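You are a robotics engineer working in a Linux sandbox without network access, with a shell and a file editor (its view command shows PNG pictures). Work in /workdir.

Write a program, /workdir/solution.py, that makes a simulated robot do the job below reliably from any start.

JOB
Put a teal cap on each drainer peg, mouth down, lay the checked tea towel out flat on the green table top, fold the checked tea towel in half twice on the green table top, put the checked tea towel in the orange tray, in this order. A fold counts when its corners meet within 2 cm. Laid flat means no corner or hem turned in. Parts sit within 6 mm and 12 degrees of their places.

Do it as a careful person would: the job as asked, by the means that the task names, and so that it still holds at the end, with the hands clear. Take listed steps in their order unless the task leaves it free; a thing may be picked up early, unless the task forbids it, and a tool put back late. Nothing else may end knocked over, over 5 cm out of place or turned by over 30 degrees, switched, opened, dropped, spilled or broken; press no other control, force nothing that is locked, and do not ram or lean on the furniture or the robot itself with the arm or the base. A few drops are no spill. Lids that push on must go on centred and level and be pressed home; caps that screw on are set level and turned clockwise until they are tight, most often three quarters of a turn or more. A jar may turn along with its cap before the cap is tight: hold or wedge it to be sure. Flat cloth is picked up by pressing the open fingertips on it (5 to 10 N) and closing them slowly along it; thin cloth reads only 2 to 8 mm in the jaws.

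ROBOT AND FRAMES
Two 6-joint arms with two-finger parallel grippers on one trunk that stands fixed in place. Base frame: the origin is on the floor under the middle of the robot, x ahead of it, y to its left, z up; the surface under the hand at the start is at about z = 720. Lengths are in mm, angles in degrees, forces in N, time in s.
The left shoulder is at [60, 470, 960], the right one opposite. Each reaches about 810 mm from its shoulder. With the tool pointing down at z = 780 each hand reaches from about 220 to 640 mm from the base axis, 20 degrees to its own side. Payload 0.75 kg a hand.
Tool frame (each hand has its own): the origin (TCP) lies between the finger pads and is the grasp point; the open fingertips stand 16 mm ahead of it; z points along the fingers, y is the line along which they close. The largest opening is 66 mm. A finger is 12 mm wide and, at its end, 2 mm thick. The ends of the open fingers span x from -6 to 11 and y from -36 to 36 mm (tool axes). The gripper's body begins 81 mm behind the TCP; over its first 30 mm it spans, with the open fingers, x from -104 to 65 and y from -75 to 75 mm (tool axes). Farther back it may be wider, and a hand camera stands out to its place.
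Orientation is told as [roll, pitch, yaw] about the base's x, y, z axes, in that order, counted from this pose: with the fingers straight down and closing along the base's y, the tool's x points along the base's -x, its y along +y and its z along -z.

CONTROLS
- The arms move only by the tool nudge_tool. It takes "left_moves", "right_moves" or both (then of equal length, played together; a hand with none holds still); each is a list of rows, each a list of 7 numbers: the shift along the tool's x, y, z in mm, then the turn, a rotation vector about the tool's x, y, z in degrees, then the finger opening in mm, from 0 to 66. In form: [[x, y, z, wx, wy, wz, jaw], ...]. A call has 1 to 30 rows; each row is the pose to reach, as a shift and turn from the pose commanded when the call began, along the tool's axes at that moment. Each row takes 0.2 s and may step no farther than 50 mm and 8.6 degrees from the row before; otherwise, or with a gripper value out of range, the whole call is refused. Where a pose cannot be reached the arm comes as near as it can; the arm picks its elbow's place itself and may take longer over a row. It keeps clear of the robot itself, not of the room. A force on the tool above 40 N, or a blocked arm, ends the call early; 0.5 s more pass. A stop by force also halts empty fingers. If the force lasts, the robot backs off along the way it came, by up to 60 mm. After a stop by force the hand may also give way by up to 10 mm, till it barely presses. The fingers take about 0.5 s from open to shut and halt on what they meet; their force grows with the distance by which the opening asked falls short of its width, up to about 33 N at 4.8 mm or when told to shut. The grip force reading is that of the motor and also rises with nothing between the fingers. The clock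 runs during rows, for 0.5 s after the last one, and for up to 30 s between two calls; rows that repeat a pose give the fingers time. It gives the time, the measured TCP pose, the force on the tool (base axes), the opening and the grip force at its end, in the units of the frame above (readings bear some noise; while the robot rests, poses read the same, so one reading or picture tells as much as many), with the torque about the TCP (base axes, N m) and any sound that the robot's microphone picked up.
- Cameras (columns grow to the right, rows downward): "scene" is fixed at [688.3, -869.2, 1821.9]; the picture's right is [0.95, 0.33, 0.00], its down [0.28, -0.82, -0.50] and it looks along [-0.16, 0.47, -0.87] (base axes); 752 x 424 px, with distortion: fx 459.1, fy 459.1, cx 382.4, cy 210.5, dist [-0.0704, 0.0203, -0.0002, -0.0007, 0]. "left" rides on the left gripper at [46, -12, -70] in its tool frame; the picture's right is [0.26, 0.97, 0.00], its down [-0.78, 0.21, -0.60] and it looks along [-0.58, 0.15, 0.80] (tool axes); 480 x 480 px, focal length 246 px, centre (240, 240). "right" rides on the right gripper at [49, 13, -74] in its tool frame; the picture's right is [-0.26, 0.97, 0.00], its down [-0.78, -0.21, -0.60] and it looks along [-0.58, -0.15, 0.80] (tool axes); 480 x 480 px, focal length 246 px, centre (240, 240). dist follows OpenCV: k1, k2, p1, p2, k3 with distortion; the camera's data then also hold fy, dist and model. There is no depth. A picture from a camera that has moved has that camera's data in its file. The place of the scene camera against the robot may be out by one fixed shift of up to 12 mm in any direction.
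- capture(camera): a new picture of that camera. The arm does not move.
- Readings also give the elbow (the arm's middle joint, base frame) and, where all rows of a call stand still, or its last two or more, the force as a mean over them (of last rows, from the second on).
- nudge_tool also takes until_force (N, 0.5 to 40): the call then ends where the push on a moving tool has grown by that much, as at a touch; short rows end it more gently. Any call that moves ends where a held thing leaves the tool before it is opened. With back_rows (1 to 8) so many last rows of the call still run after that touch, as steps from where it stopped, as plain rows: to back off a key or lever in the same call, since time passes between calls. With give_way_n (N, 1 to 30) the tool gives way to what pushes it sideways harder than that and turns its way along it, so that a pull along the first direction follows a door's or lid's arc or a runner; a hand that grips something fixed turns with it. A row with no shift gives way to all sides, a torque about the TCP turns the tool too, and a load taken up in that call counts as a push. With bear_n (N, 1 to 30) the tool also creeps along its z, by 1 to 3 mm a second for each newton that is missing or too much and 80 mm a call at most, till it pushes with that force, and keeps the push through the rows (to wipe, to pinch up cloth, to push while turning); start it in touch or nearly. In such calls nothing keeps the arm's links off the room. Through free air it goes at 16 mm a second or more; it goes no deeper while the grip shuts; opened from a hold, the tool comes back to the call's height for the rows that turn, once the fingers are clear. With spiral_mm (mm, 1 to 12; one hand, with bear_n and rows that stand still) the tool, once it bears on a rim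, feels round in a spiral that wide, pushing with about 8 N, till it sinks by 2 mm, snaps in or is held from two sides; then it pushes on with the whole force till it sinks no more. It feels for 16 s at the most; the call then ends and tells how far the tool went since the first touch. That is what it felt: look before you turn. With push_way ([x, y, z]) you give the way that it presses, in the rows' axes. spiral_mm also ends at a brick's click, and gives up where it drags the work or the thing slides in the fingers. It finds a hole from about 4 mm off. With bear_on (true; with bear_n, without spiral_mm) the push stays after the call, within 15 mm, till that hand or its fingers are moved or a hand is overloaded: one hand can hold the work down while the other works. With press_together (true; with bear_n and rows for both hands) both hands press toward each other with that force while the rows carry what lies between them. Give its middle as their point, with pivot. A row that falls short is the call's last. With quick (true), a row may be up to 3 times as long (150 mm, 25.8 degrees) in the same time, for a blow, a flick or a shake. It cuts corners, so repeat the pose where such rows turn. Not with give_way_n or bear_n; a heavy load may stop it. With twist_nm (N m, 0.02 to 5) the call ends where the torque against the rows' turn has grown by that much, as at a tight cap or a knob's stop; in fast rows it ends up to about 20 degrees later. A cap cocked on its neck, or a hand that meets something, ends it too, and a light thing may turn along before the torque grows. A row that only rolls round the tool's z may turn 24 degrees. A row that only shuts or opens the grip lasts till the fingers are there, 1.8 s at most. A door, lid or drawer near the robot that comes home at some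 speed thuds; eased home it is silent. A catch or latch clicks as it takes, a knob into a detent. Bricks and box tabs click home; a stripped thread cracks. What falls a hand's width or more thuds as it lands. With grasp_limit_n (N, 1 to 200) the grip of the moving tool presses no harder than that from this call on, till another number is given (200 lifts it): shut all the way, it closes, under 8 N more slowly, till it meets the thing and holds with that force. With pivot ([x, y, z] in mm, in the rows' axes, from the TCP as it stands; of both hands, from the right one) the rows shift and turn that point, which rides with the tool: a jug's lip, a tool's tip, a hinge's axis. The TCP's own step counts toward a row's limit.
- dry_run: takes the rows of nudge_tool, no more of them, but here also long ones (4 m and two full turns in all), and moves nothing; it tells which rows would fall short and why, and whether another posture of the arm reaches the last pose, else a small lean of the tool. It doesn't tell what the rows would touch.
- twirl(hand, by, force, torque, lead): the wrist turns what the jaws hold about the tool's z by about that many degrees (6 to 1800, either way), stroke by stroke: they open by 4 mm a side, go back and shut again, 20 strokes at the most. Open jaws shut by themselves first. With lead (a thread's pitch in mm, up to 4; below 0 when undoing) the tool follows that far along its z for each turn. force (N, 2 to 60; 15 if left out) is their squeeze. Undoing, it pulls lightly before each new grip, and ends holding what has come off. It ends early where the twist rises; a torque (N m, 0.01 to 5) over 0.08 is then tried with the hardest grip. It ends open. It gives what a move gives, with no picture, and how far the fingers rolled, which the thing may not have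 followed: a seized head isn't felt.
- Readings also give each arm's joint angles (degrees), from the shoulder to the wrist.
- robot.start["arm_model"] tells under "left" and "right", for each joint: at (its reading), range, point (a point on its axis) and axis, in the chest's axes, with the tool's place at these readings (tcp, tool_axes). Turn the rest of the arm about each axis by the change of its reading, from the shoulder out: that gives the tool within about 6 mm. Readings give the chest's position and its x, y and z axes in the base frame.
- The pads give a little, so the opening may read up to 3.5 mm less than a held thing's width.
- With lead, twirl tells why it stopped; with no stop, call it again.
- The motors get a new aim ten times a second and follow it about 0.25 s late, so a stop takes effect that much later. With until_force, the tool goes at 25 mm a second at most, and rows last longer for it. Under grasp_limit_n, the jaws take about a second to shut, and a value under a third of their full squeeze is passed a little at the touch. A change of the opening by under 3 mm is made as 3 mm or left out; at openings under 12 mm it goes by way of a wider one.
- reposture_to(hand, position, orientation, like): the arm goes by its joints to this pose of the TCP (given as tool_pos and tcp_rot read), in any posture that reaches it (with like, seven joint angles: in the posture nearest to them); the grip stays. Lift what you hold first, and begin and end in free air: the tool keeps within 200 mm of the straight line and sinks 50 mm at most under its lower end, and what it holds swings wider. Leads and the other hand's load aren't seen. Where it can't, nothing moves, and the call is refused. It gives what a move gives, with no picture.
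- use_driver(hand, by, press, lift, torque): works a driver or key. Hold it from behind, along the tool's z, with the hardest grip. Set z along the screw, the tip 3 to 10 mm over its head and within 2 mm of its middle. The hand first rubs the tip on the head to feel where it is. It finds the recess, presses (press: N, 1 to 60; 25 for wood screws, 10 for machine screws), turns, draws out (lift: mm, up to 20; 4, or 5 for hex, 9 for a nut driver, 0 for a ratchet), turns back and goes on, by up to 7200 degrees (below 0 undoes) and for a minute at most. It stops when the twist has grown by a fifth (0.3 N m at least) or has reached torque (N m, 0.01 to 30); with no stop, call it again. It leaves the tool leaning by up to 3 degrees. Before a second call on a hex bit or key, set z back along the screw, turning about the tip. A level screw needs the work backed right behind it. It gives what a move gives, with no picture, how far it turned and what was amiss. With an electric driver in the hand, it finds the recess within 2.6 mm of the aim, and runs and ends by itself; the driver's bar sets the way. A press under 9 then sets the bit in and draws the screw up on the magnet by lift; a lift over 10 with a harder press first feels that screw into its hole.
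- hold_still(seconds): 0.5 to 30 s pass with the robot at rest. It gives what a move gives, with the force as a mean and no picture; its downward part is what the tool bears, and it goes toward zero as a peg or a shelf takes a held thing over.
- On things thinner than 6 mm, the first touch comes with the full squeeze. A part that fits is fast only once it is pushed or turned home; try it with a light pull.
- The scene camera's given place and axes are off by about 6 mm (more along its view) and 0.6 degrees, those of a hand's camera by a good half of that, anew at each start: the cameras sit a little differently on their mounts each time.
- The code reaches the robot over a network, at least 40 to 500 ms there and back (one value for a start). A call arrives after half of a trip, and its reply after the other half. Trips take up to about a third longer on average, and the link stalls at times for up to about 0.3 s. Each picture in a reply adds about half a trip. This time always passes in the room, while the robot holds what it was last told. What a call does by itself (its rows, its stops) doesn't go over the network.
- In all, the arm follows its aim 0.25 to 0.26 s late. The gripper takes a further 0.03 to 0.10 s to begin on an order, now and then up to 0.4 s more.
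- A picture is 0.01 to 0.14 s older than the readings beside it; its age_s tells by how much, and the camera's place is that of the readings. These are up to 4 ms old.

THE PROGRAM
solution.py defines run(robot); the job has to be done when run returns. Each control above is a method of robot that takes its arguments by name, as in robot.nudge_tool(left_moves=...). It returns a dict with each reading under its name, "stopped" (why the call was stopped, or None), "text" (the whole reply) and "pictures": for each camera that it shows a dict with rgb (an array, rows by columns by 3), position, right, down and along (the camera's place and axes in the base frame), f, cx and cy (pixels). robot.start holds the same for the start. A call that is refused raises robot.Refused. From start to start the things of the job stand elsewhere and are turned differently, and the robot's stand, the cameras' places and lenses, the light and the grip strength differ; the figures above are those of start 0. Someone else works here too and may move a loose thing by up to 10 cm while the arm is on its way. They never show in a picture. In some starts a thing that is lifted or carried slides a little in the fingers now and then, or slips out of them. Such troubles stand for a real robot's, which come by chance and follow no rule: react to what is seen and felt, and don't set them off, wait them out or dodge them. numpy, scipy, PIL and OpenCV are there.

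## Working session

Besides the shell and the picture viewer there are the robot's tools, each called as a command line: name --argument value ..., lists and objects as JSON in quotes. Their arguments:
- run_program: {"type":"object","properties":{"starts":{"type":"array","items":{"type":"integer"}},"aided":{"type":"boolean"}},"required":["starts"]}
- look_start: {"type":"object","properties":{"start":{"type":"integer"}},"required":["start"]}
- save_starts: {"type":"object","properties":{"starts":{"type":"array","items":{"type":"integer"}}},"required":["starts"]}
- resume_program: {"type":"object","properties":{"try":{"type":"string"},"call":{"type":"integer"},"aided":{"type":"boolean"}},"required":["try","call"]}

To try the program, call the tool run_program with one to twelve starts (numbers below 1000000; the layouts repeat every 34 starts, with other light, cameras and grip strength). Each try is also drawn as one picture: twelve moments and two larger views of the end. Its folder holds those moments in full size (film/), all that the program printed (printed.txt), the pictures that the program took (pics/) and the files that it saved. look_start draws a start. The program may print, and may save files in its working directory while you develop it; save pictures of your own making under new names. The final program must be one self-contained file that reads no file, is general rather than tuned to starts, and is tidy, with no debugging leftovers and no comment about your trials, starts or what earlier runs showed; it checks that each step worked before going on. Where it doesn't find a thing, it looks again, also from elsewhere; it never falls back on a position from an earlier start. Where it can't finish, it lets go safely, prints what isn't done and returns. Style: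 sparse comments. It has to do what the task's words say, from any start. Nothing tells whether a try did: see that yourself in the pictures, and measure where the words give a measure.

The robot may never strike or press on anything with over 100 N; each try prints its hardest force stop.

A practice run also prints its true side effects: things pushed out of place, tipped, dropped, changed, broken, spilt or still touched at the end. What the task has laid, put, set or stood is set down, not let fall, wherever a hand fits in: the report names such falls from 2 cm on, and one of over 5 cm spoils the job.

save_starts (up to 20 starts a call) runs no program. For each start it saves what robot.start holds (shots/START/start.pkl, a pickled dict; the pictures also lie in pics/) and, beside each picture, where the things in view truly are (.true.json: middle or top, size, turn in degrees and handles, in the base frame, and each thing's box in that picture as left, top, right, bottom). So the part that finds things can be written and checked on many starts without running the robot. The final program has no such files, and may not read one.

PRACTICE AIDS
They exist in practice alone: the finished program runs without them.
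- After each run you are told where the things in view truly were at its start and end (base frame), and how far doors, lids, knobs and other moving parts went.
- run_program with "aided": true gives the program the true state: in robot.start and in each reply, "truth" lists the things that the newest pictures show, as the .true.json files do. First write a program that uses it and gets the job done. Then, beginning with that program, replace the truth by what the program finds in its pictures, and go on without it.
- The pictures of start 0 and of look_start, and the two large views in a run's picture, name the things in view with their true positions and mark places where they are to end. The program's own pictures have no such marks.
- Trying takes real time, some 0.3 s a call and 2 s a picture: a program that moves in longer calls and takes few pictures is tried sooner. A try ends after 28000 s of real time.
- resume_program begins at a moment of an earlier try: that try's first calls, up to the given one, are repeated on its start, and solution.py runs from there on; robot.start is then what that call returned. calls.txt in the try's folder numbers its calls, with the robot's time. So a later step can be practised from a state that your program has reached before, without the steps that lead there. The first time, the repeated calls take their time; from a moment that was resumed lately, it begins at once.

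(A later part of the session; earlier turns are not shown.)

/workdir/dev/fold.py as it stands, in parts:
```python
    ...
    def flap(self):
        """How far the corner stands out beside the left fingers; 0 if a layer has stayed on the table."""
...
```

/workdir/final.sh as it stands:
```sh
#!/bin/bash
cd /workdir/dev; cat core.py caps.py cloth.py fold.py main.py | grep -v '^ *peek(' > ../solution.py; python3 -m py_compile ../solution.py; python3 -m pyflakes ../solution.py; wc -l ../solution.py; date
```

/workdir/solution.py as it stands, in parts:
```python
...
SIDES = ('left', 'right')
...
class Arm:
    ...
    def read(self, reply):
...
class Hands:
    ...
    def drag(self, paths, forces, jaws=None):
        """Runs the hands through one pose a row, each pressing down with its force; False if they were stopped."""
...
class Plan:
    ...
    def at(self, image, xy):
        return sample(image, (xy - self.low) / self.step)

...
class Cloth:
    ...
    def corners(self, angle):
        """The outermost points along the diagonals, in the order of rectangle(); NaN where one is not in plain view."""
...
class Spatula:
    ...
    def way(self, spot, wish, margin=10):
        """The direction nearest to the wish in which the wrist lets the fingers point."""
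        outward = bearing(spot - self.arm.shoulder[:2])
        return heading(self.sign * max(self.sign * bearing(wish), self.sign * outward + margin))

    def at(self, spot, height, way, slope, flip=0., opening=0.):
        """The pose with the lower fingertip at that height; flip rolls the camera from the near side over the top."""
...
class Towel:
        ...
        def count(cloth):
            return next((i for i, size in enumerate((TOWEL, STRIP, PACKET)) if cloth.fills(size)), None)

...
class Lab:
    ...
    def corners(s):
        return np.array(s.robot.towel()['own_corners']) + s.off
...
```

```bash
cd /workdir && ./final.sh && awk 'length>125' solution.py | wc -l && grep -n "peek\|V\[\|truth\|open(" solution.py | head; python3 dev/fake2.py 040_start1 8 2>&1 | tail -5; cat dev/core.py
```

```text
1569 ../solution.py
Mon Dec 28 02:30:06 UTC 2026
5
133:    """Joint model of one arm, with the offsets that lie between its readings and the truth."""
Traceback (most recent call last):
  File "/workdir/dev/fake2.py", line 6, in <module>
    R = G['load_rec']('/workdir/runs/%s/rec.pkl' % base)
        ~^^^^^^^^^^^^
KeyError: 'load_rec'
"""Caps onto the drainer pegs, then the tea towel: laid flat, folded twice, put in the tray."""
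import itertools

import cv2
import numpy as np
from scipy.ndimage import binary_fill_holes, distance_transform_edt, map_coordinates
from scipy.optimize import least_squares, minimize
from scipy.spatial.transform import Rotation

SIDES = ('left', 'right')
UP = np.array([0., 0., 1.])
TABLE_Z = 720.
TABLE_SIZE = (580., 1180.)
BOARD_Z = 728.
BOARD_SIZE = (170., 300.)
TRAY_Z, TRAY_RIM = 724., 750.
TRAY_SIZE = (300., 230.)
TIP = np.array([3.7, 0., 16.])
BODY = np.array(list(itertools.product((-104, 65), (-75, 75), (-81, -111)))) - TIP
DEADBAND = np.array([.27, .35, .42, .15, .1, .25])
STIFFNESS = np.array([60., 265., 227., 15., 37., 15.])


class Trouble(Exception):
    pass


# ---------------------------------------------------------------- geometry

def norm(v):
    return np.linalg.norm(v, axis=-1)


def unit(v):
    v = np.asarray(v, float)
    return v / np.maximum(norm(v), 1e-9)[..., None]


def heading(deg):
    return np.array([np.cos(np.radians(deg)), np.sin(np.radians(deg))])


def bearing(v):
    return np.degrees(np.arctan2(v[1], v[0]))


def wrap(deg, period=360):
    return (deg + period / 2) % period - period / 2


def across(v):
    return np.stack([-v[..., 1], v[..., 0]], -1)


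def at_height(xy, z):
    xy = np.asarray(xy, float)[..., :2]
    return np.concatenate([xy, np.broadcast_to(z, xy.shape[:-1])[..., None]], -1)


def turn(rotvec):
    return cv2.Rodrigues(np.radians(np.asarray(rotvec, float)))[0]


def rotvec(R):
    return Rotation.from_matrix(R).as_rotvec(degrees=True)


def frame(p=(0, 0, 0), R=np.eye(3)):
    T = np.eye(4)
    T[:3, :3], T[:3, 3] = R, p
    return T


def nudged(x):
    return frame(x[:3], turn(x[3:6]))


def apply(T, points):
    return np.asarray(points, float) @ T[:3, :3].T + T[:3, 3]


def shifted(T, by):
    return frame(T[:3, 3] + by, T[:3, :3])


def pose(p, yaw=0., lean=0., roll=0.):
    """Fingertip pose: the camera faces along yaw, and the fingers lean that way from the vertical."""
    return frame(p, turn([0, 0, yaw]) @ turn([0, -lean, 0]) @ turn([roll, 0, 0]) @ np.diag([-1., 1., -1.]))


def blend(A, B, t):
    R = turn(t * rotvec(B[:3, :3] @ A[:3, :3].T)) @ A[:3, :3]
    return frame(A[:3, 3] + t * (B[:3, 3] - A[:3, 3]), R)


def rectangle(place, size):
    u = heading(place[2])
    signs = np.array([[-1, -1], [1, -1], [1, 1], [-1, 1]])
    return np.array(place[:2]) + (signs * size / 2) @ np.array([u, across(u)])


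def depth_inside(points, corners):
    """How far points lie within a convex, counter-clockwise polygon (below 0: outside)."""
    inward = across(unit(np.roll(corners, -1, 0) - corners))
    return ((np.asarray(points)[..., None, :2] - corners) * inward).sum(-1).min(-1)


def sample(image, uv, outside=0.):
    return map_coordinates(image, [uv[..., 1], uv[..., 0]], order=1, cval=outside)


def disc(radius):
    return cv2.getStructuringElement(cv2.MORPH_ELLIPSE, (2 * radius + 1,) * 2)


def morph(mask, op, radius):
    return cv2.morphologyEx(mask.astype(np.uint8), op, disc(radius)) > 0


def blobs(mask, least):
    count, labels, stats, _ = cv2.connectedComponentsWithStats(mask.astype(np.uint8), connectivity=4)
    order = sorted(range(1, count), key=lambda i: -stats[i, 4])
    return [labels == i for i in order if stats[i, 4] >= least]


def pixels(mask):
    return np.argwhere(mask)[:, ::-1].astype(float)


# ---------------------------------------------------------------- arms

class Arm:
    """Joint model of one arm, with the offsets that lie between its readings and the truth."""
    JOINTS = [0, 1, 3, 4, 5, 6]

    def __init__(self, side, start):
        model = start['arm_model'][side]
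        chest = np.array(start['chest position'])
        self.side = side
        self.rest = np.array(model['at'])[self.JOINTS]
        self.limits = np.array(model['range'])[self.JOINTS]
        self.axes = unit(np.array(model['axis'])[self.JOINTS])
        self.points = np.array(model['point'])[self.JOINTS] + chest
        self.tool = frame(model['tcp'] + chest, Rotation.from_matrix(np.array(model['tool_axes']).T).as_matrix())
        self.shoulder = self.points[1]
        self.error = np.zeros(15)
        self.mount_error = np.zeros(6)
        self.mount = None
        self.jaw = 66.
        self.q = self.rest
        self.read(start)
        self.aim = self.q.copy()
        self.goal = self.tip()
        self.parked = pose([330, 420 if side == 'left' else -420, 900])

    def chain(self, q):
        T, axes, points = np.eye(4), [], []
        for axis, point, angle in zip(self.axes, self.points, q - self.rest):
            axes.append(T[:3, :3] @ axis)
            points.append(apply(T, point))
            R = turn(axis * angle)
            T = T @ frame(point - R @ point, R)
        return T @ self.tool, np.array(axes), np.array(points)

    def true_tool(self, q, error=None):
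        error = self.error if error is None else error
        offsets = error[:6].copy()
        if error[12:].any():
            T, _, points = self.chain(q)
            outward = unit((points[4] - self.shoulder)[:2])
            offsets[[1, 2, 4]] += error[12:] * ((T[:2, 3] - points[[1, 2, 4], :2]) @ outward) / 300
        R = turn(error[9:12])
        return frame(self.shoulder - R @ self.shoulder + error[6:9], R) @ self.chain(q + offsets)[0]

    def tip(self, q=None):
        return self.true_tool(self.q if q is None else q) @ frame(TIP)

    def bulk(self):
        """Convex lumps that together cover the arm."""
        tool, points = self.true_tool(self.q), self.chain(self.q)[2]
        spine = np.r_[points[[1, 2, 4]], [apply(tool, [0, 0, -130])]]
        cube = np.array(list(itertools.product((-1, 1), repeat=3)))
        lumps = [bead + 42 * cube for a, b in zip(spine, spine[1:]) for bead in np.linspace(a, b, 5)]
        lumps.append(apply(tool, cube * [90, 78, 45] + [-20, 0, -120]))
        return lumps + [apply(tool, finger_points(FINGER_HULL, sign, self.width)) for sign in (-1, 1)]

    def solve(self, goal, q, as_read=False):
        """Joint readings, found from q on, that bring the fingertips to the goal; None if there are none."""
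        for _ in range(40):
            tool, axes, points = self.chain(q if as_read else q + self.error[:6])
            T = tool if as_read else self.tip(q)
            miss = np.r_[goal[:3, 3] - T[:3, 3], 200 * np.radians(rotvec(goal[:3, :3] @ T[:3, :3].T))]
            if norm(miss) < .05:
                inside = (q > self.limits[:, 0] + 2) & (q < self.limits[:, 1] - 2)
                return q if as_read or (inside.all() and q[2] > 10) else None
            J = np.r_[np.cross(axes, T[:3, 3] - points).T, 200 * axes.T]
            step = np.degrees(np.linalg.solve(J.T @ J + 4 * np.eye(6), J.T @ miss))
            q = q + step * min(1, 20 / np.abs(step).max())
        return None

    def overreach(self, T):
        """By how much the wrist lies too far out for the arm's length or the shoulder's stop."""
        wrist = T[:3, 3] - 216 * T[:3, 2] - self.shoulder
        return max(norm(wrist) - 572, np.hypot(max(norm(wrist[:2]) - 300, 0), min(wrist[2] - 57, 0)) - 288)

    def eased(self, T, axis=None):
        """Swings the hand about its fingertips, about the axis if one is given, as far as the reach asks."""
        if axis is None:
            axis = np.cross(unit(at_height(T[:3, 3] - self.shoulder, 0)), UP)
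        for angle, sign in itertools.product(range(42), (1, -1)):
            swung = frame(T[:3, 3], turn(axis * sign * angle) @ T[:3, :3])
            if self.overreach(swung) < 0:
                return swung
        raise Trouble('the %s hand cannot reach %s' % (self.side, T[:3, 3].round()))

    def read(self, reply):
        name = self.side + '_'
        angles = np.array(reply[name + 'joint angles'])[self.JOINTS]
        T = self.chain(angles)[0]
        T[:3, 3] = reply[name + 'tool_pos']
        fine = self.solve(T, angles, as_read=True)
        self.q = angles if fine is None or np.abs(fine - angles).max() > .3 else fine
        self.width = reply[name + 'width']
        peek('force', self, reply)

    def joint_path(self, poses):
        q, path = self.q, []
        for T in poses:
            q = self.solve(T, q)
            if q is None:
                raise Trouble('the %s hand cannot reach %s' % (self.side, T[:3, 3].round()))
            path.append(q)

    def aims(self, path):
        """Commands that lead each joint by what its friction holds it back."""
        lead, last, aims = np.clip(self.aim - self.q, -DEADBAND, DEADBAND), self.q, []
        for q in path:
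            moving = np.abs(q - last) > DEADBAND / 3
            lead = np.where(moving, np.sign(q - last) * DEADBAND, lead)
            last = np.where(moving, q, last)
            aims.append(q + lead)
        return aims

    def strain(self, q, force):
        """By how much the commands must lead the joints for the fingertips to push with that force."""
        tool, axes, points = self.chain(q)
        return np.degrees(np.cross(axes, apply(tool, TIP) - points) @ force / 1000 / STIFFNESS)

    def rows(self, aims, jaws):
        back = np.linalg.inv(self.chain(self.aim)[0])
        steps = [back @ self.chain(q)[0] for q in aims]
        return [[*map(float, T[:3, 3]), *map(float, rotvec(T[:3, :3])), float(jaw)] for T, jaw in zip(steps, jaws)]


class Hands:
    """Moves one or both hands; poses are those of the point between the fingertips."""

    def __init__(self, robot):
        self.robot = robot
        self.arms = {side: Arm(side, robot.start) for side in SIDES}

    def __getitem__(self, side):
        return self.arms[side]

    def send(self, aims, jaws=None, free=True, **options):
        jaws = {s: (jaws or {}).get(s, [self[s].jaw] * len(aims[s])) for s in aims}
        reply = self.robot.nudge_tool(**{s + '_moves': self[s].rows(aims[s], jaws[s]) for s in aims}, **options)
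        for side, arm in self.arms.items():
            before = arm.q
            arm.read(reply)
            if side in aims:
                arm.jaw = jaws[side][-1]
                arm.aim = arm.q.copy() if reply['stopped'] else aims[side][-1]
                if free:
                    lead = np.clip(arm.aim - arm.q, -2 * DEADBAND, 2 * DEADBAND)
                    arm.aim = arm.q + np.where(np.abs(arm.q - before) > .2, (lead + np.sign(lead) * DEADBAND) / 2, lead)
        return reply

    def follow(self, paths, step=30., jaws=None, settle=0.):
        """Runs the hands together through their lists of poses, easing in and out."""
        keys = {s: [self[s].tip()] + list(path) for s, path in paths.items()}
        legs = [max(max(norm(k[i + 1][:3, 3] - k[i][:3, 3]) / step,
                        norm(rotvec(k[i + 1][:3, :3] @ k[i][:3, :3].T)) / 6, 1e-3) for k in keys.values())
                for i in range(len(next(iter(keys.values()))) - 1)]
        marks = np.r_[0, np.cumsum(legs)]
        speeds = np.ones(int(np.ceil(marks[-1])) + 1)
        speeds[[0, -1]] = .5
        places = np.interp(np.cumsum(speeds) / speeds.sum() * marks[-1], marks, np.arange(len(marks)))
        aims = {}
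        for side, k in keys.items():
            poses = [blend(k[min(int(t), len(legs) - 1)], k[min(int(t) + 1, len(legs))], t - min(int(t), len(legs) - 1))
                     for t in places]
            aims[side] = self[side].aims(self[side].joint_path(poses))
        ease = int(max(norm(self[s].tip(a[0])[:3, 3] - self[s].tip(self[s].aim)[:3, 3]) for s, a in aims.items()) / 36)
        aims = {s: [*np.linspace(self[s].aim, a[0], ease + 2)[1:-1], *a] for s, a in aims.items()}
        for i in range(0, len(places) + ease, 30):
            part = {s: a[i:i + 30] for s, a in aims.items()}
            reply = self.send(part, {s: [w] * len(part[s]) for s, w in (jaws or {}).items()})
            astray = max(norm(self[s].tip()[:3, 3] - self[s].tip(part[s][-1])[:3, 3]) for s in part)
            if reply['stopped'] or astray > 45:
                raise Trouble('a move was cut short: %s' % reply['stopped'])
        for side in keys:
            self[side].goal = keys[side][-1]
        if settle:
            self.settle(list(keys), settle)

    def move(self, side, goal, step=30., jaw=None, settle=0.):
        self.follow({side: [goal]}, step, None if jaw is None else {side: jaw}, settle)

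    def settle(self, sides, within):
        for _ in range(5):
            aims = {}
            for arm in map(self.arms.get, sides):
                off = (arm.goal[:3, 3] - arm.tip()[:3, 3]) * [1, 1, .5]
                if norm(off) > within:
                    miss = arm.joint_path([shifted(arm.tip(), off)])[0] - arm.q
                    lead = np.sign(miss) * np.maximum(np.sign(miss) * (arm.aim - arm.q), .6 * DEADBAND)
                    aims[arm.side] = [np.where(np.abs(miss) > .07, arm.q + miss + lead, arm.aim)] * 2
            if not aims:
                return
            self.send(aims)

    def press(self, goals, force):
        """Lowers the fingertips onto the goals and leaves them pressing down there."""
        aims = {}
        for side, goal in goals.items():
            arm = self[side]
            way = [blend(arm.tip(), goal, t) for t in (.3, .6, .85, 1)]
            aims[side] = arm.aims(arm.joint_path(way))
            aims[side] += [aims[side][-1] + t * arm.strain(aims[side][-1], -force * UP) for t in (.4, .8, 1, 1)]
            arm.goal = goal
        return self.send(aims, free=False)

    def drag(self, paths, forces, jaws=None):
        """Runs the hands through one pose a row, each pressing down with its force; False if they were stopped."""
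        aims = {s: [q + self[s].strain(q, -forces[s] * UP) for q in self[s].aims(self[s].joint_path(path + path[-1:]))]
                for s, path in paths.items()}
        for i in range(0, len(next(iter(aims.values()))), 30):
            widths = {s: [*w, w[-1]][i:i + 30] for s, w in (jaws or {}).items()}
            if self.send({s: a[i:i + 30] for s, a in aims.items()}, widths, free=False)['stopped']:
                return False
        return True

    def rise(self, sides, by):
        self.follow({s: [shifted(self[s].tip(), by * UP)] for s in sides}, 15)

    def park(self, *sides):
        self.follow({s: [self[s].parked] for s in sides}, 40, dict.fromkeys(sides, 66))

    def set_jaws(self, widths, rows=1, free=True, **options):
        aims = {s: [self[s].aim] * (rows + 1) for s in widths}
        jaws = {s: [*np.linspace(self[s].jaw, w, rows + 1)[1:], w] for s, w in widths.items()}
        return self.send(aims, jaws, free, **options)
< truncated lines 364-475 >
...ct(points + ways, T) - uv))

    def mask_fingers(self):
        T = self.arm.mount @ nudged(self.arm.mount_error)
        mask = np.zeros(self.hidden.shape, np.uint8)
        for sign in (-1, 1):
            uv = self.project(finger_points(FINGER_HULL, sign, self.width), T)
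            cv2.fillConvexPoly(mask, cv2.convexHull(np.clip(uv, -9000, 9000).astype(np.int32)), 1)
        mask[int(.86 * len(mask)):] = 1
        self.hidden = morph(mask, cv2.MORPH_DILATE, 2)

    def mask_arm(self, arm):
        mask = np.zeros(self.hidden.shape, np.uint8)
        for lump in arm.bulk():
            ahead = (lump - self.T[:3, 3]) @ self.T[:3, 2] > 15
            if ahead.sum() > 2:
                uv = np.clip(self.project(lump[ahead]), -9000, 9000)
                cv2.fillConvexPoly(mask, cv2.convexHull(uv.astype(np.int32)), 1)
        self.hidden = self.hidden | morph(mask, cv2.MORPH_DILATE, 2)


class Plan:
    """A level grid onto which pictures are projected."""

    def __init__(self, corners, margin, step):
        self.low, self.step = np.min(corners, 0)[:2] - margin, step
        axes = map(np.arange, self.low, np.max(corners, 0)[:2] + margin, (step, step))
        self.points = np.stack(np.meshgrid(*axes), -1)

    def of(self, view, image, z):
        points = at_height(self.points, z)
        uv = view.project(points).astype(np.float32)
        return cv2.remap(image.astype(np.float32), uv, None, cv2.INTER_LINEAR), view.sees(points)

    def at(self, image, xy):
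        return sample(image, (xy - self.low) / self.step)

    def vote(self, views, verdict, z):
        """The verdict (1, -1, or 0 for none) on each point, led by the view that shows it sharpest."""
        votes = 0.
        for view in views:
            value, seen = self.of(view, verdict(view), z)
            rays = at_height(self.points, z) - view.T[:3, 3]
            votes = votes + seen * value * (view.f[0] * rays[..., 2] / norm(rays) ** 2) ** 6
        return np.sign(votes) * (np.abs(votes) > 1e-6)

    def fit(self, verdicts, size):
        """Centre and angle of the rectangle of that size whose verdicts add up to most."""
        verdicts = verdicts.astype(np.float32)
        middle, steps = np.median(self.points[verdicts > 0], 0), np.arange(-420, 420, 3.)

        def best_at(angle):
            u = heading(angle)
            grid = middle + steps[None, :, None] * u + steps[:, None, None] * across(u)
            sums = cv2.boxFilter(self.at(verdicts, grid), -1, tuple(int(s / 6) * 2 + 1 for s in size), normalize=False)
            return sums.max(), *grid.reshape(-1, 2)[sums.argmax()], angle

        rough = max(map(best_at, range(-90, 90, 4)))[3]
        return np.array(max(map(best_at, rough + np.arange(-3, 3.1, .5)))[1:])


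def steepest(image, uv, normals, reach):
    """Where the image rises most along each normal, and by how much."""
    steps = np.arange(-reach - .75, reach + .76, .25)
    values = sample(image, uv[:, None] + steps[:, None] * normals[:, None], np.nan)
    rise = np.nan_to_num(values[:, 6:] - values[:, :-6], nan=-1e3)
    best = rise.argmax(1)
    inner = (best > 0) & (best < rise.shape[1] - 1) & np.isfinite(values).all(1)
    return uv + steps[best + 3][:, None] * normals, np.where(inner, rise.max(1), 0.)


# ---------------------------------------------------------------- calibration

class Rig:
    """Finds the table, the draining board and the true poses of arms and cameras from the edges they show."""
    ARM_SPREAD = [.7, .7, .7, 3, 2, 3, 4, 4, 4, .4, .4, .4, .3, .3, .3]
    MOUNT_SPREAD = [5, 5, 5, .35, .35, .35]
    SCENE_SPREAD = [10, 10, 14, .6, .6, .6, 1.]

    def __init__(self, robot, hands):
        self.robot, self.hands = robot, hands
        self.table, self.board, self.tray = np.zeros((3, 3))
        self.scene_error = np.zeros(7)
        self.views, self.finger_edges = [], {}

    def look(self, name):
        picture = self.robot.capture(camera=name)['pictures'][name]
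        arm = self.hands.arms.get(name)
        view = View(name, picture, arm)
        if arm:
            view.mount = np.linalg.inv(arm.chain(view.q)[0]) @ view.given
            if arm.mount is None:
                arm.mount = view.mount
        self.place(view)
        for other in self.hands.arms.values():
            if other is not arm and self.finger_edges:
                view.mask_arm(other)
        return view

    def place(self, view):
        view.T, view.f = self.camera(view, self.packed())
        if view.arm:
            view.mask_fingers()

    def packed(self):
        arms = [np.r_[self.hands[s].error, self.hands[s].mount_error] for s in SIDES]
        return np.r_[arms[0], arms[1], self.scene_error, self.table, self.board]

    def unpack(self, x):
        for side, part in zip(SIDES, (x[:21], x[21:42])):
            self.hands[side].error, self.hands[side].mount_error = part[:15], part[15:]
        self.scene_error, self.table, self.board = x[42:49], x[49:52], x[52:55]

    def camera(self, view, x):
        if not view.arm:
            return view.given @ nudged(x[42:48]), view.given_f * (1 + x[48] / 100)
        part = x[21 * SIDES.index(view.name):]
        return view.arm.true_tool(view.q, part[:15]) @ view.mount @ nudged(part[15:21]), view.given_f

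    @staticmethod
    def lines(x):
        """Ends of the table's and the board's edges; seen from above, the green lies on their left."""
        table = at_height(rectangle(x[49:52], TABLE_SIZE), TABLE_Z)
        board = at_height(rectangle(x[52:55], BOARD_SIZE)[::-1], BOARD_Z)
        return np.r_[table, board], np.r_[np.roll(table, -1, 0), np.roll(board, -1, 0)]

    def outline(self):
        return rectangle(self.table, TABLE_SIZE)

    def guess_table(self, view):
        felt = blobs(morph(view.green, cv2.MORPH_OPEN, 2), 400)
        if not felt:
            return False
        low, high = np.percentile(view.ground(pixels(np.any(felt, 0))), [.1, 99.9], axis=0)
        self.table = np.array([high[0] - TABLE_SIZE[0] / 2, (low[1] + high[1]) / 2, 0.])
        return abs(high[1] - low[1] - TABLE_SIZE[1]) < 90

    def guess_board(self, view):
        wood = pixels((view.wood | view.teal) & ~view.hidden)
        wood = wood[depth_inside(view.ground(wood), self.outline()) > 20].astype(int)
        mask = np.zeros(view.wood.shape, bool)
        mask[wood[:, 1], wood[:, 0]] = True
        for blob in blobs(morph(mask, cv2.MORPH_OPEN, 3), 800):
            centre, size, angle = cv2.minAreaRect(view.ground(pixels(blob), BOARD_Z).astype(np.float32))
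            if np.abs(np.sort(size) - BOARD_SIZE).max() < 45:
                self.board = np.r_[centre, wrap(angle + (0 if size[0] < size[1] else 90), 180)]
                return True
        return False

    def survey(self):
        hands = self.hands
        self.unpack(np.zeros_like(self.packed()))
        self.finger_edges = {}
        table = board = False
        for right in ([330, -400, 1020], [300, -560, 1000], [420, -250, 1020], [230, -330, 1050]):
            hands.follow({'left': [pose([330, 260, 980], 0, -15)], 'right': [pose(right, 0, -20)]}, 40)
            scene, above = self.look('scene'), self.look('right')
            table = table or self.guess_table(scene)
            board = table and (self.guess_board(scene) or self.guess_board(above))
            if board:
                break
        else:
            raise Trouble('the table and the draining board are not in sight')
        self.views = [scene, above, self.look('left')]
        t, b = at_height(self.table, TABLE_Z), at_height(self.board, TABLE_Z)
        for left, right in ((pose(t + [-150, 400, 150], 50), pose(b + [20, -20, 150], 60)),
                            (pose(t + [-20, 300, 120], -35, 25), pose(b + [-30, 0, 90], 0)),
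                            (pose(t + [-160, 220, 140], -75, 5), pose(b + [30, 0, 150], -60)),
                            (pose(t + [-110, 400, 170], -150, -10), pose(b + [50, 230, 130], 55, 25)),
                            (pose(t + [-140, 440, 110], -20, 0), pose(b + [130, 120, 180], 150, -10))):
            hands.follow({'left': [left], 'right': [right]}, 40)
            self.views += [self.look(side) for side in SIDES]
        if np.median(self.calibrate()) > 1.5:
            raise Trouble('the cameras do not agree on the table')
        if not self.locate_tray(self.views):
            raise Trouble('the tray is not in sight')

    def locate_tray(self, views):
        plan = Plan(self.outline(), 0, 2.)
        orange = plan.vote(views, lambda view: view.orange * 1. - view.green, TRAY_RIM)
        orange[depth_inside(plan.points, self.outline()) < 20] = 0
        if (orange > 0).sum() * plan.step ** 2 < .3 * np.prod(TRAY_SIZE):
            return False
        self.tray = plan.fit(orange, TRAY_SIZE)
        return True

    def tray_in_place(self, views):
        plan = Plan(rectangle(self.tray, TRAY_SIZE), 0, 3.)
        bare = plan.vote(views, lambda view: view.green * 2. - 1, TRAY_RIM) > 0
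        return (bare & (depth_inside(plan.points, rectangle(self.tray, TRAY_SIZE)) > 8)).sum() * plan.step ** 2 < 400

    def fit_fingers(self, side):
        views = [v for v in self.views if v.name == side]
        arm, view = self.hands[side], views[0]
        light = np.sqrt(np.mean([np.minimum(v.bright, 140) for v in views], 0))
        points, ways = finger_outline(view.width)
        _, normals = view.normals(points, ways, arm.mount)
        shifts = np.array(list(itertools.product(np.arange(-15, 15.1, 1.5), repeat=3)))
        uv = view.project(points - (shifts @ arm.mount[:3, :3].T)[:, None], arm.mount)
        score = np.clip(sample(light, uv + 2.5 * normals) - sample(light, uv - 2.5 * normals), -2, 2).mean(1)
        arm.mount_error = np.r_[shifts[score.argmax()], 0, 0, 0]
        uv, normals = view.normals(points, ways, arm.mount @ nudged(arm.mount_error))
        self.finger_edges[side] = view, points, steepest(light ** 2, uv, normals, 4)[0], normals

    def match_roughly(self, view, gate):
        """Pairs the wooden rims of the green with the nearest edge of the model that faces the same way."""
        soft = cv2.GaussianBlur(view.green.astype(np.float32), (0, 0), 2)
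        uv = pixels(view.green & ~morph(view.green, cv2.MORPH_ERODE, 1) & ~view.hidden)[::3]
        outward = -unit(np.stack([sample(cv2.Sobel(soft, -1, *d), uv) for d in ((1, 0), (0, 1))], -1))
        wood, green = view.wood.astype(np.float32), view.green.astype(np.float32)
        keep = np.max([sample(wood, uv + d * outward) for d in (2, 3, 5)], 0) > .5
        keep &= sample(green, uv - 5 * outward) > .5
        uv, outward = uv[keep], outward[keep]
        line, share, points, ways = self.edge_samples(view, 4)
        if not len(uv) or not len(line):
            return line[:0], share[:0], uv[:0], uv[:0]
        model, normals = view.normals(points, ways)
        gaps = norm(uv[:, None] - model) + 1e4 * (outward @ normals.T < .9)
        nearest, keep = gaps.argmin(1), gaps.min(1) < gate
        nearest = nearest[keep]
        return line[nearest], share[nearest], uv[keep], normals[nearest]

    def edge_samples(self, view, spacing):
        starts, ends = self.lines(self.packed())
        counts = (norm(ends - starts) / spacing).astype(int)
        line = np.repeat(np.arange(8), counts)
        share = np.concatenate([np.linspace(.01, .99, n) for n in counts])
        points = starts[line] + share[:, None] * (ends - starts)[line]
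        keep = (points - view.T[:3, 3]) @ view.T[:3, 2] > 30
        keep &= np.abs(view.project(points) - view.centre).max(1) < 1.3 * view.centre.max()
        return line[keep], share[keep], points[keep], unit(ends - starts)[line[keep]]

    def match_finely(self, view, reach):
        line, share, points, ways = self.edge_samples(view, 3)
        uv, normals = view.normals(points, ways)
        apart = np.diff(np.floor(np.cumsum(np.r_[0, norm(np.diff(uv, axis=0))]) / 6), prepend=-1) > 0
        found, rise = steepest(view.smooth[..., 0], uv, normals, reach)
        wood, green = view.wood.astype(np.float32), view.green.astype(np.float32)
        keep = apart & (rise > 4) & view.sees(points)
        keep &= np.max([sample(wood, found + d * normals) for d in (1.5, 2.5)], 0) > .5
        keep &= np.max([sample(green, found - d * normals) for d in (4, 8, 12)], 0) > .5
        return line[keep], share[keep], found[keep], normals[keep]

    def edge_misses(self, view, match, x):
        line, share, uv, normals = match
        starts, ends = self.lines(x)
        points = starts[line] + share[:, None] * (ends - starts)[line]
        return ((view.project(points, *self.camera(view, x)) - uv) * normals).sum(1)

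    def adjust(self, matches, tolerance, rounds=2):
        spread = np.r_[(self.ARM_SPREAD + self.MOUNT_SPREAD) * 2, self.SCENE_SPREAD, 1e4, 1e4, 1., 1e4, 1e4, 1e3]
        x = self.packed()

        def finger_misses(side, x):
            view, points, uv, normals = self.finger_edges[side]
            T = view.arm.mount @ nudged(x[21 * SIDES.index(side) + 15:])
            return 2 * ((view.project(points, T) - uv) * normals).sum(1)

        terms = [(lambda x, v=v, m=m: self.edge_misses(v, m, x), v.name, tolerance, .4 / max(tolerance, 1))
                 for v, m in zip(self.views, matches) if len(m[0])]
        terms += [(lambda x, s=s: finger_misses(s, x), s, 2., 1.) for s in self.finger_edges]
        columns = {'left': range(21), 'right': range(21, 42), 'scene': range(42, 49)}
        for _ in range(rounds):
            H, g = np.diag(spread ** -2.), x / spread ** 2
            for misses, name, scale, weight in terms:
                r = misses(x)
                J = np.zeros((len(r), len(x)))
                for i in [*columns[name], *range(49, 55)]:
                    J[:, i] = (misses(x + .01 * np.eye(len(x))[i]) - r) / .01
                w = weight ** 2 / (1 + (r / scale) ** 2)
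                H, g = H + J.T @ (w[:, None] * J), g + J.T @ (w * r)
            x = x - np.linalg.solve(H, g)
        self.unpack(x)
        for view in self.views:
            self.place(view)

    def calibrate(self):
        """Fits everything to the views gathered so far; gives the usual miss of their edges in pixels."""
        for side in SIDES:
            if side not in self.finger_edges and any(v.name == side for v in self.views):
                self.fit_fingers(side)
        for view in self.views:
            self.place(view)
        for gate in (55, 40, 25, 12):
            self.adjust([self.match_roughly(v, gate) for v in self.views], gate / 4)
        for reach in (5, 3):
            matches = [self.match_finely(v, reach) for v in self.views]
            self.adjust(matches, 1.)
        for arm in self.hands.arms.values():
            arm.goal = arm.tip()
        return [np.median(np.abs(self.edge_misses(v, m, self.packed()))) if len(m[0]) > 10 else np.inf
                for v, m in zip(self.views, matches)]
python3.13: No module named pyflakes
```

```bash
cd /workdir && awk 'length>125 {print FILENAME": "FNR": "length": "$0}' solution.py; sed -n 360,480p dev/core.py
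```

```text
solution.py: 1350: 127:         """The right hand raises the crease; the left one's lower finger enters under the end and runs along it to the spot."""
solution.py: 1384: 128:         """One hand after the other lowers its hold, opens a little and draws its fingers out, the left one under the corner."""
solution.py: 1398: 133:         """Takes the strip's near end by its crease and by its open corners; gives the holds, these two spots and the strip's way."""
solution.py: 1404: 130:                                for hand, p in ((self.left, corners[3]), (self.right, corners[0]))}, jaws=dict.fromkeys(SIDES, 66))
solution.py: 1508: 126:         self.hands.drag({'right': [right.at(centre - 112 * y, 20, y, 58, 0, w) for w in jaws]}, {'right': 0}, {'right': jaws})
            if arm.jaw == 0 and arm.width > 1:
                T = arm.tip()
                room = max(min(T[2, 3], apply(T, BODY)[:, 2].min()) - TABLE_Z - 6, 0)
                aims[side] = arm.aims(arm.joint_path([arm.eased(shifted(T, -h * UP)) for h in np.linspace(0, room, 20)]))
        if aims:
            self.send(aims, until_force=15)
            self.set_jaws({s: min(self[s].width + 20, 66) for s in aims}, 3)

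    def back_out(self):
        """Draws the fingers out along their length and lifts the hands."""
        backs = {s: arm.tip() @ frame([0, 0, -40]) for s, arm in self.arms.items() if arm.tip()[2, 3] < 840}
        if backs:
            self.follow({s: [self[s].eased(shifted(T, h * UP)) for h in (10, 110)] for s, T in backs.items()}, 15)

    def unwind(self):
        """Parks the hands by their joints, however the wrists are turned."""
        paths = {s: np.linspace(arm.q, arm.solve(arm.parked, arm.rest), 60) for s, arm in self.arms.items()}
        for part in (slice(30), slice(30, 60)):
            self.send({s: path[part] for s, path in paths.items()}, {s: [66] * 30 for s in paths})


# ---------------------------------------------------------------- pictures

def finger_points(local, sign, width):
    return (np.array(local, float) + [0, width / 2, 0]) * [1, sign, 1]


def finger_outline(width):
    """Points on the edges of the fingers that the hand's camera sees against the room, and their directions."""
    edges = [([8.3, 3, 16], [17.1, 19, -25], np.linspace(.08, .6, 12)),
             ([-1, 0, 16], [8.3, 0, 16], np.linspace(.2, .8, 6)),
             ([-20.5, 5, -40], [-1, 0, 16], np.linspace(.1, .95, 16))]
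    points, ways = [], []
    for sign, (a, b, shares) in itertools.product((-1, 1), edges):
        a, b = finger_points([a, b], sign, width)
        points += [a + t * (b - a) for t in shares]
        ways += [-sign * unit(b - a)] * len(shares)
    return np.array(points), np.array(ways)


FINGER_HULL = [[-2, -1, 17], [9.3, -1, 17], [9.3, 4, 17], [19, 20, -25], [24, 32, -48], [22, 45, -52],
               [-29, 5, -60], [-29, 50, -60], [-25, 0, -75]]


class View:
    """One picture, with its camera's pose and its colours sorted."""

    def __init__(self, name, picture, arm=None):
        self.name, self.arm = name, arm
        self.rgb = picture['rgb']
        axes = np.c_[picture['right'], picture['down'], picture['along']]
        self.given = frame(picture['position'], Rotation.from_matrix(axes).as_matrix())
        self.T = self.given
        self.given_f = self.f = np.array([picture['f'], picture.get('fy', picture['f'])], float)
        self.centre = np.array([picture['cx'], picture['cy']]) - .5
        self.dist = np.array(picture.get('dist', np.zeros(5)), float)
        self.hidden = np.zeros(self.rgb.shape[:2], bool)
        if arm:
            self.q, self.width = arm.q.copy(), arm.width
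        self.smooth = cv2.GaussianBlur(self.rgb.astype(np.float32), (0, 0), 1.)
        self.sort_colours()

    def sort_colours(self):
        r, g, b = np.moveaxis(np.log(self.smooth + 4), -1, 0)
        self.verdant, self.cool = 2 * g - r - b, b - r
        self.bright = self.smooth.max(2)
        felt = (self.verdant > .5) & (np.abs(self.cool - .15) < .4) & (self.bright > 30)
        self.felt_bright = 80.
        if felt.sum() > 4000:
            self.cool = self.cool - np.median(self.cool[felt]) + .17
            self.felt_bright = np.median(self.bright[felt])
        self.green = (self.verdant > .4) & (np.abs(self.cool - .13) < .33) & (self.bright > 15)
        self.teal = (self.verdant > .55) & (self.cool > .5) & (self.bright > 25)
        self.orange = (self.cool < -1.) & (self.verdant < .5) & (self.bright > 40)
        self.wood = (self.cool < -.3) & (self.cool > -1.05) & (np.abs(self.verdant - .2) < .25) & (self.bright > 40)
        self.pale = (self.cool > -.45) & (np.abs(self.verdant) < .27) & (self.bright > .5 * self.felt_bright)
        self.blue = (self.cool > .22) & (self.verdant < .25) & (self.bright > .6 * self.felt_bright)

    def project(self, points, T=None, f=None):
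        T = self.T if T is None else T
        local = (np.asarray(points, float) - T[:3, 3]) @ T[:3, :3]
        flat = local[..., :2] / np.maximum(local[..., 2:], 1.)
        if self.dist.any():
            k1, k2, p1, p2, k3 = self.dist
            x, y = flat[..., 0], flat[..., 1]
            r2 = np.minimum(x * x + y * y, 2.)
            tangential = np.stack([2 * p1 * x * y + p2 * (r2 + 2 * x * x), p1 * (r2 + 2 * y * y) + 2 * p2 * x * y], -1)
            flat = flat * (1 + r2 * (k1 + r2 * (k2 + r2 * k3)))[..., None] + tangential
        return flat * (self.f if f is None else f) + self.centre

    def rays(self, uv):
        flat = (np.asarray(uv, float) - self.centre) / self.f
        if self.dist.any():
            flat = cv2.undistortPoints(flat.reshape(-1, 1, 2), np.eye(3), self.dist).reshape(flat.shape)
        return at_height(flat, 1.) @ self.T[:3, :3].T

    def ground(self, uv, z=TABLE_Z):
        rays = self.rays(uv)
        return (self.T[:3, 3] + rays * ((z - self.T[2, 3]) / np.minimum(rays[..., 2:], -1e-3)))[..., :2]

    def sees(self, points):
        ahead = (np.asarray(points) - self.T[:3, 3]) @ self.T[:3, 2] > 10
        return ahead & (sample(self.hidden.astype(np.float32), self.project(points), 1.) < .01)

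    def normals(self, points, ways, T=None):
        uv = self.project(points, T)
        return uv, across(unit(self.project(points + ways, T) - uv))

    def mask_fingers(self):
        T = self.arm.mount @ nudged(self.arm.mount_error)
        mask = np.zeros(self.hidden.shape, np.uint8)
        for sign in (-1, 1):
            uv = self.project(finger_points(FINGER_HULL, sign, self.width), T)
            cv2.fillConvexPoly(mask, cv2.convexHull(np.clip(uv, -9000, 9000).astype(np.int32)), 1)
        mask[int(.86 * len(mask)):] = 1
        self.hidden = morph(mask, cv2.MORPH_DILATE, 2)

    def mask_arm(self, arm):
        mask = np.zeros(self.hidden.shape, np.uint8)
        for lump in arm.bulk():
            ahead = (lump - self.T[:3, 3]) @ self.T[:3, 2] > 15
```

```bash
cd /workdir && cat dev/caps.py
```

```text
# ---------------------------------------------------------------- caps

CAP_RADIUS, CAP_HEIGHT = 14., 13.
PEG_TOP, PEG_RADIUS, PEG_PITCH = 764., 9., 50.
SEAT_Z = PEG_TOP + 1.2 - CAP_HEIGHT / 2
DRAINER_SIZE, DRAINER_Z = (260., 60.), 740.
RIMS = np.array([[*13.5 * heading(a), z] for a in range(0, 360, 10) for z in (-6., 6.2)])
LEVEL, IN_HAND, ANYHOW = [20, 20, .01, .01, .01], [5, 1, .7, .01, .01], [20, 20, 20, 60, 60]


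def cap_edges(view, T, reach):
    """Points on the outline of a cap at T that the view can see, and the teal edges near them."""
    ends = RIMS[cv2.convexHull(view.project(apply(T, RIMS)).astype(np.float32), returnPoints=False)[:, 0]]
    sides = np.roll(ends, -1, 0) - ends
    counts = np.maximum(norm(sides) // 2.3, 1).astype(int)
    points = np.concatenate([a + np.outer(np.arange(.5, n) / n, side) for a, side, n in zip(ends, sides, counts)])
    uv, inward = view.normals(apply(T, points), unit(np.repeat(sides, counts, 0)) @ T[:3, :3].T)
    scale = view.f[0] / norm(T[:3, 3] - view.T[:3, 3])
    found, rise = steepest(view.cool, uv, inward, np.ceil(reach * scale))
    seen = view.sees(apply(T, points))
    return points[seen], found[seen], inward[seen] / scale, rise[seen] > .15


def fit_cap(views, T, spread):
    """The pose near T that fits a cap's outline in the views, and the share of the outline that they confirm."""
    guess, x = T, np.zeros(5)

    def posed(x):
        return guess @ nudged([*x * spread, 0])

    def misses(x):
        return np.concatenate([((view.project(apply(posed(x), points)) - found) * inward).sum(1)
                               for view, (points, found, inward, _) in zip(views, edges)])

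    for reach in (6, 4, 2.5, 2):
        edges = [cap_edges(view, posed(x), reach) for view in views]
        clear = np.concatenate([e[3] for e in edges])
        if clear.sum() < 10:
            return guess, 0.
        for _ in range(3):
            r = misses(x)
            J = np.transpose([(misses(x + 1e-3 * d) - r) / 1e-3 for d in np.eye(5)])
            w = clear / (1 + (3 * r / reach) ** 2)
            x = x - np.linalg.solve(J.T @ (w[:, None] * J) + np.eye(5), J.T @ (w * r) + x)
    return posed(x), np.mean(clear / (1 + misses(x) ** 4))


def hollowness(view, T):
    """How much darker than its border the middle of the cap's upper face looks."""
    def shade(radius):
        ring = apply(T, at_height(radius * heading(np.arange(0, 360, 15)).T, CAP_HEIGHT / 2))
        return sample(view.smooth[..., 1], view.project(ring))
    return 1 - np.percentile(shade(6), 30) / max(np.percentile(shade(12.5), 60), 1)


def teal_spots(view):
    return [pixels(blob).mean(0) for blob in blobs(morph(morph(view.teal, cv2.MORPH_CLOSE, 3), cv2.MORPH_OPEN, 1), 25)]


def peg_likeness(views, plan):
    """High where the views agree on a light disc, or a cap, at the height of the pegs' tops."""
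    offsets = np.stack(np.meshgrid(*[np.arange(-12, 12.1, plan.step)] * 2), -1)
    ring = np.exp(-(norm(offsets) - PEG_RADIUS) ** 2 / 1.5)
    ring /= ring.sum()
    total, weight = 0., .3
    for view in views:
        shade, seen = plan.of(view, np.log(view.smooth.sum(2) + 10), PEG_TOP)
        slope = np.stack(np.gradient(shade, plan.step)[::-1], -1) / .03
        slope *= (seen / np.maximum(norm(slope), 1))[..., None]
        total = total - sum(cv2.filter2D(slope[..., k], -1, ring * unit(offsets)[..., k]) for k in (0, 1))
        weight = weight + cv2.filter2D(seen.astype(np.float32), -1, ring)
    return total / weight


def peg_row(place):
    return place[..., None, :2] + PEG_PITCH * np.arange(-2, 3)[:, None] * heading(place[..., 2]).T[..., None, :]


def find_pegs(views, area):
    plan = Plan(area, 30, 1.)
    likeness = peg_likeness(views, plan)
    peaks = (likeness == cv2.dilate(likeness, disc(6))) & (likeness > .2)
    places = np.array([[*p, a] for p in plan.points[peaks] for a in np.arange(0, 180, .5)]).reshape(-1, 3)
    if not len(places):
        return None, 0.
    best = places[plan.at(likeness, peg_row(places)).sum(1).argmax()]
    best = minimize(lambda x: -plan.at(likeness, peg_row(best + x)).sum(), np.zeros(3), method='Powell').x + best
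    return peg_row(best), plan.at(likeness, peg_row(best))


class Caps:
    LOOKOUTS = [([40, 40, 185], 15, -15), ([110, 0, 150], 15, -15), ([-30, 0, 170], 15, -15), ([40, -130, 190], 15, -10),
                ([30, 200, 220], 15, -15), ([220, 0, 230], 15, -5)]

    def __init__(self, hands, rig):
        self.hands, self.rig, self.arm = hands, rig, hands['right']
        self.pegs = None

    def locate_pegs(self):
        views = [v for v in self.rig.views if v.name == 'right']
        for offset, yaw, lean in self.LOOKOUTS:
            self.pegs, likeness = find_pegs(views, rectangle(self.rig.board, BOARD_SIZE))
            if np.min(likeness) > .25:
                return
            views.append(self.look_from(offset, yaw, lean))
        raise Trouble('the pegs are not in sight')

    def follow_pegs(self, view, free):
        """Shifts the row to where this view shows its free pegs; False if it does not show them."""
        plan = Plan(self.pegs, 25, .5)
        likeness = peg_likeness([view], plan)
        pegs = self.pegs[free]
        pegs = pegs[view.sees(at_height(pegs, PEG_TOP))]
        shifts = np.array(list(itertools.product(np.arange(-4, 4.1, .25), repeat=2)))
        score = plan.at(likeness, pegs + shifts[:, None]).sum(1) / max(len(pegs), 1)
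        if score.max() > .2:
            self.pegs = self.pegs + .7 * shifts[score.argmax()]
        return score.max() > .2

    def look_from(self, offset, yaw, lean):
        self.hands.move('right', pose(at_height(self.rig.board, TABLE_Z) + offset, yaw, lean), 40, 66)
        return self.rig.look('right')

    def floor(self, xy):
        drainer = np.r_[self.pegs[2], bearing(self.pegs[4] - self.pegs[0])]
        for place, size, z in ((drainer, DRAINER_SIZE, DRAINER_Z), (self.rig.board, BOARD_SIZE, BOARD_Z),
                               (self.rig.tray, TRAY_SIZE, TRAY_Z)):
            if depth_inside(xy, rectangle(place, size)) > 0:
                return z
        return TABLE_Z

    def covered(self, view):
        """The pegs whose tops are teal in this view."""
        tops = at_height(self.pegs[:, None] + 5 * heading(np.arange(0, 360, 30)).T, PEG_TOP + 1)
        teal = sample(view.teal.astype(np.float32), view.project(tops)) * view.sees(tops)
        return set(np.flatnonzero(teal.mean(1) > .6).tolist())

    def loose_in(self, view):
        """The middles of the caps that lie mouth down off the pegs."""
        loose = []
        for spot in teal_spots(view):
            if norm(self.pegs - view.ground(spot, PEG_TOP)).min() > CAP_RADIUS:
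                z = self.floor(view.ground(spot, BOARD_Z + CAP_HEIGHT)) + CAP_HEIGHT / 2
                T, share = fit_cap([view], frame(at_height(view.ground(spot, z + 5), z)), LEVEL)
                if share > .55 and hollowness(view, T) < .2:
                    loose.append(T[:3, 3])
        return loose

    def take_stock(self):
        capped, loose = set(), []
        for lookout in self.LOOKOUTS:
            view = self.look_from(*lookout)
            capped |= self.covered(view)
            loose += [c for c in self.loose_in(view) if all(norm(c - known) > 15 for known in loose)]
            if len(capped) + len(loose) >= len(self.pegs):
                break
        return [i for i in range(len(self.pegs)) if i not in capped], loose

    def roomy_yaw(self, cap, others):
        """The way to close on a cap that keeps the open fingers farthest from everything else."""
        def room(yaw):
            fingers = cap[:2] + np.outer([-24, 24], heading(yaw + 90))
            clear = [norm(fingers - p[:2]).min() - CAP_RADIUS for p in [*others, *self.pegs] if norm(p[:2] - cap[:2]) > 15]
            step = max(self.floor(p + d) for p in fingers for d in rectangle(np.zeros(3), (12, 12))) > cap[2] - 5.5
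            return min(*clear, 15) - 20 * step - abs(yaw) / 30
        return max(range(-90, 91, 10), key=room)

    def pick(self, cap, others):
        for _ in range(3):
            yaw = self.roomy_yaw(cap, others)
            self.hands.move('right', pose(cap + 52 * UP, yaw), 30, 46)
            others = self.loose_in(self.rig.look('right'))
            if not others:
                return False
            before, cap = cap, min(others, key=lambda c: norm(c - cap))
            if norm(cap - before) < 8:
                break
        else:
            return False
        self.hands.move('right', pose(cap + 13 * UP, yaw), 15, settle=1.2)
        seen = self.loose_in(self.rig.look('right'))
        if any(norm(c - cap) < 4 for c in seen):
            self.hands.move('right', pose(cap - 3 * UP, yaw), 8, settle=1.2)
            self.hands.set_jaws({'right': 0}, grasp_limit_n=15)
            if self.holding():
                return True
        self.let_go()
        return False

    def holding(self):
        return 21 < self.arm.width < 31

    def let_go(self):
        self.hands.set_jaws({'right': 42}, 3)
        self.hands.rise(['right'], 45)

    def held(self, view):
        """The pose of the cap in the hand, in the fingertips' frame."""
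        usual = frame([0, 0, -3], np.diag([-1., 1., -1.]))
        T, share = fit_cap([view], self.arm.tip() @ usual, IN_HAND)
        return np.linalg.inv(self.arm.tip()) @ T if share > .45 else usual

    def lower_onto(self, seat):
        """Lowers the cap toward its seat; False if its rim stands on the peg."""
        self.hands.move('right', shifted(seat, 16 * UP), 8, settle=1.2)
        for height in (5, 2):
            self.hands.move('right', shifted(seat, height * UP), 3)
            above = self.arm.tip()[2, 3] - seat[2, 3]
            if above < 7.5:
                self.hands.move('right', shifted(self.arm.tip(), -above * UP), 4)
                return True
        return False

    def put(self, peg, free):
        """Seats the held cap on the peg, or else sets it down where it was."""
        picked = self.arm.tip()
        for _ in range(4):
            lifted = self.arm.tip()
            lifted[2, 3] = PEG_TOP + 16
            self.hands.follow({'right': [lifted, pose([*self.pegs[peg] + [20, 0], PEG_TOP + 16])]}, 20)
            view = self.rig.look('right')
            if not self.holding():
                break
            self.follow_pegs(view, free)
            if self.lower_onto(frame([*self.pegs[peg], SEAT_Z]) @ np.linalg.inv(self.held(view))):
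                break
        else:
            self.hands.follow({'right': [shifted(self.arm.tip(), 12 * UP), shifted(picked, 52 * UP), picked]}, 12)
        self.let_go()

    def run(self):
        self.hands.park('left')
        self.locate_pegs()
        for _ in range(12):
            free, loose = self.take_stock()
            if not free:
                return
            if not loose:
                raise Trouble('no loose cap is in sight')
            cap = min(loose, key=lambda c: norm(c[:2] - self.pegs[free[0]]))
            if self.pick(cap, loose):
                self.put(free[0], free)
        raise Trouble('the caps do not stay on the pegs')
```

```bash
cd /workdir && python3 - <<'E'
p='dev/fold.py'; s=open(p).read()
R=[('"""The right hand raises the crease; the left one\'s lower finger enters under the end and runs along it to the spot."""',
    '"""The right hand raises the crease; the left lower finger enters under the end and runs along it to the spot."""'),
('"""One hand after the other lowers its hold, opens a little and draws its fingers out, the left one under the corner."""',
 '"""Each hand in turn lowers its hold, opens a little and draws its fingers out, the left one under the corner."""'),
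('"""Takes the strip\'s near end by its crease and by its open corners; gives the holds, these two spots and the strip\'s way."""',
 '"""Takes the strip\'s near end at both sides; gives the holds, the end\'s two corners, the strip\'s way and the flap."""'),
("""                               for hand, p in ((self.left, corners[3]), (self.right, corners[0]))}, jaws=dict.fromkeys(SIDES, 66))""",
 """                               for hand, p in ((self.left, corners[3]), (self.right, corners[0]))},
                              jaws=dict.fromkeys(SIDES, 66))"""),
("""        self.hands.drag({'right': [right.at(centre - 112 * y, 20, y, 58, 0, w) for w in jaws]}, {'right': 0}, {'right': jaws})""",
 """        opening = [right.at(centre - 112 * y, 20, y, 58, 0, w) for w in jaws]
        self.hands.drag({'right': opening}, {'right': 0}, {'right': jaws})""")]
for a,b in R:
    assert s.count(a)==1,a; s=s.replace(a,b)
open(p,'w').write(s)
E
./b.sh x11.py; python3 dev/fake2.py 040_start1 8 2>&1 | tail -3; ./final.sh 2>/dev/null; awk 'length>125' solution.py | wc -l; cp solution.py dev/final_069.py; cat dev/gaps.py
```

```text
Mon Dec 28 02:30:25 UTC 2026
t 159.19999999999993
left [ 10.  -9.  50.   1.  23. -66.] [ 54.  63. 133. 158.  90. 159.]
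right [ -15.   13.   47.  -10.   16. -107.] [ 58.  66. 118. 156.  92. 142.]
1571 ../solution.py
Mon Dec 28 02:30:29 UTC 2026
0
import sys,glob,re,ast,numpy as np
for run in sys.argv[1:]:
  out=[]
  for d in sorted(glob.glob('/workdir/runs/%s_start*'%run), key=lambda s:int(s.split('start')[-1])):
    row=[]
    for tag in ('  laid','  taken','  end'):
        L=[l for l in open(d+'/log.txt') if l.startswith(tag)]
        if not L: row.append('--'); continue
        P=np.array(ast.literal_eval(re.search(r'\[\[.*?\]\]',L[-1]).group(0))+[[0,0,2.5]],float)
        if tag=='  end': P[3,2]=6
        row.append('%2.0f'%max(np.linalg.norm(a-b) for a in P for b in P))
    out.append(d.split('start')[-1]+':'+'/'.join(row))
  print(run,' '.join(out))
```

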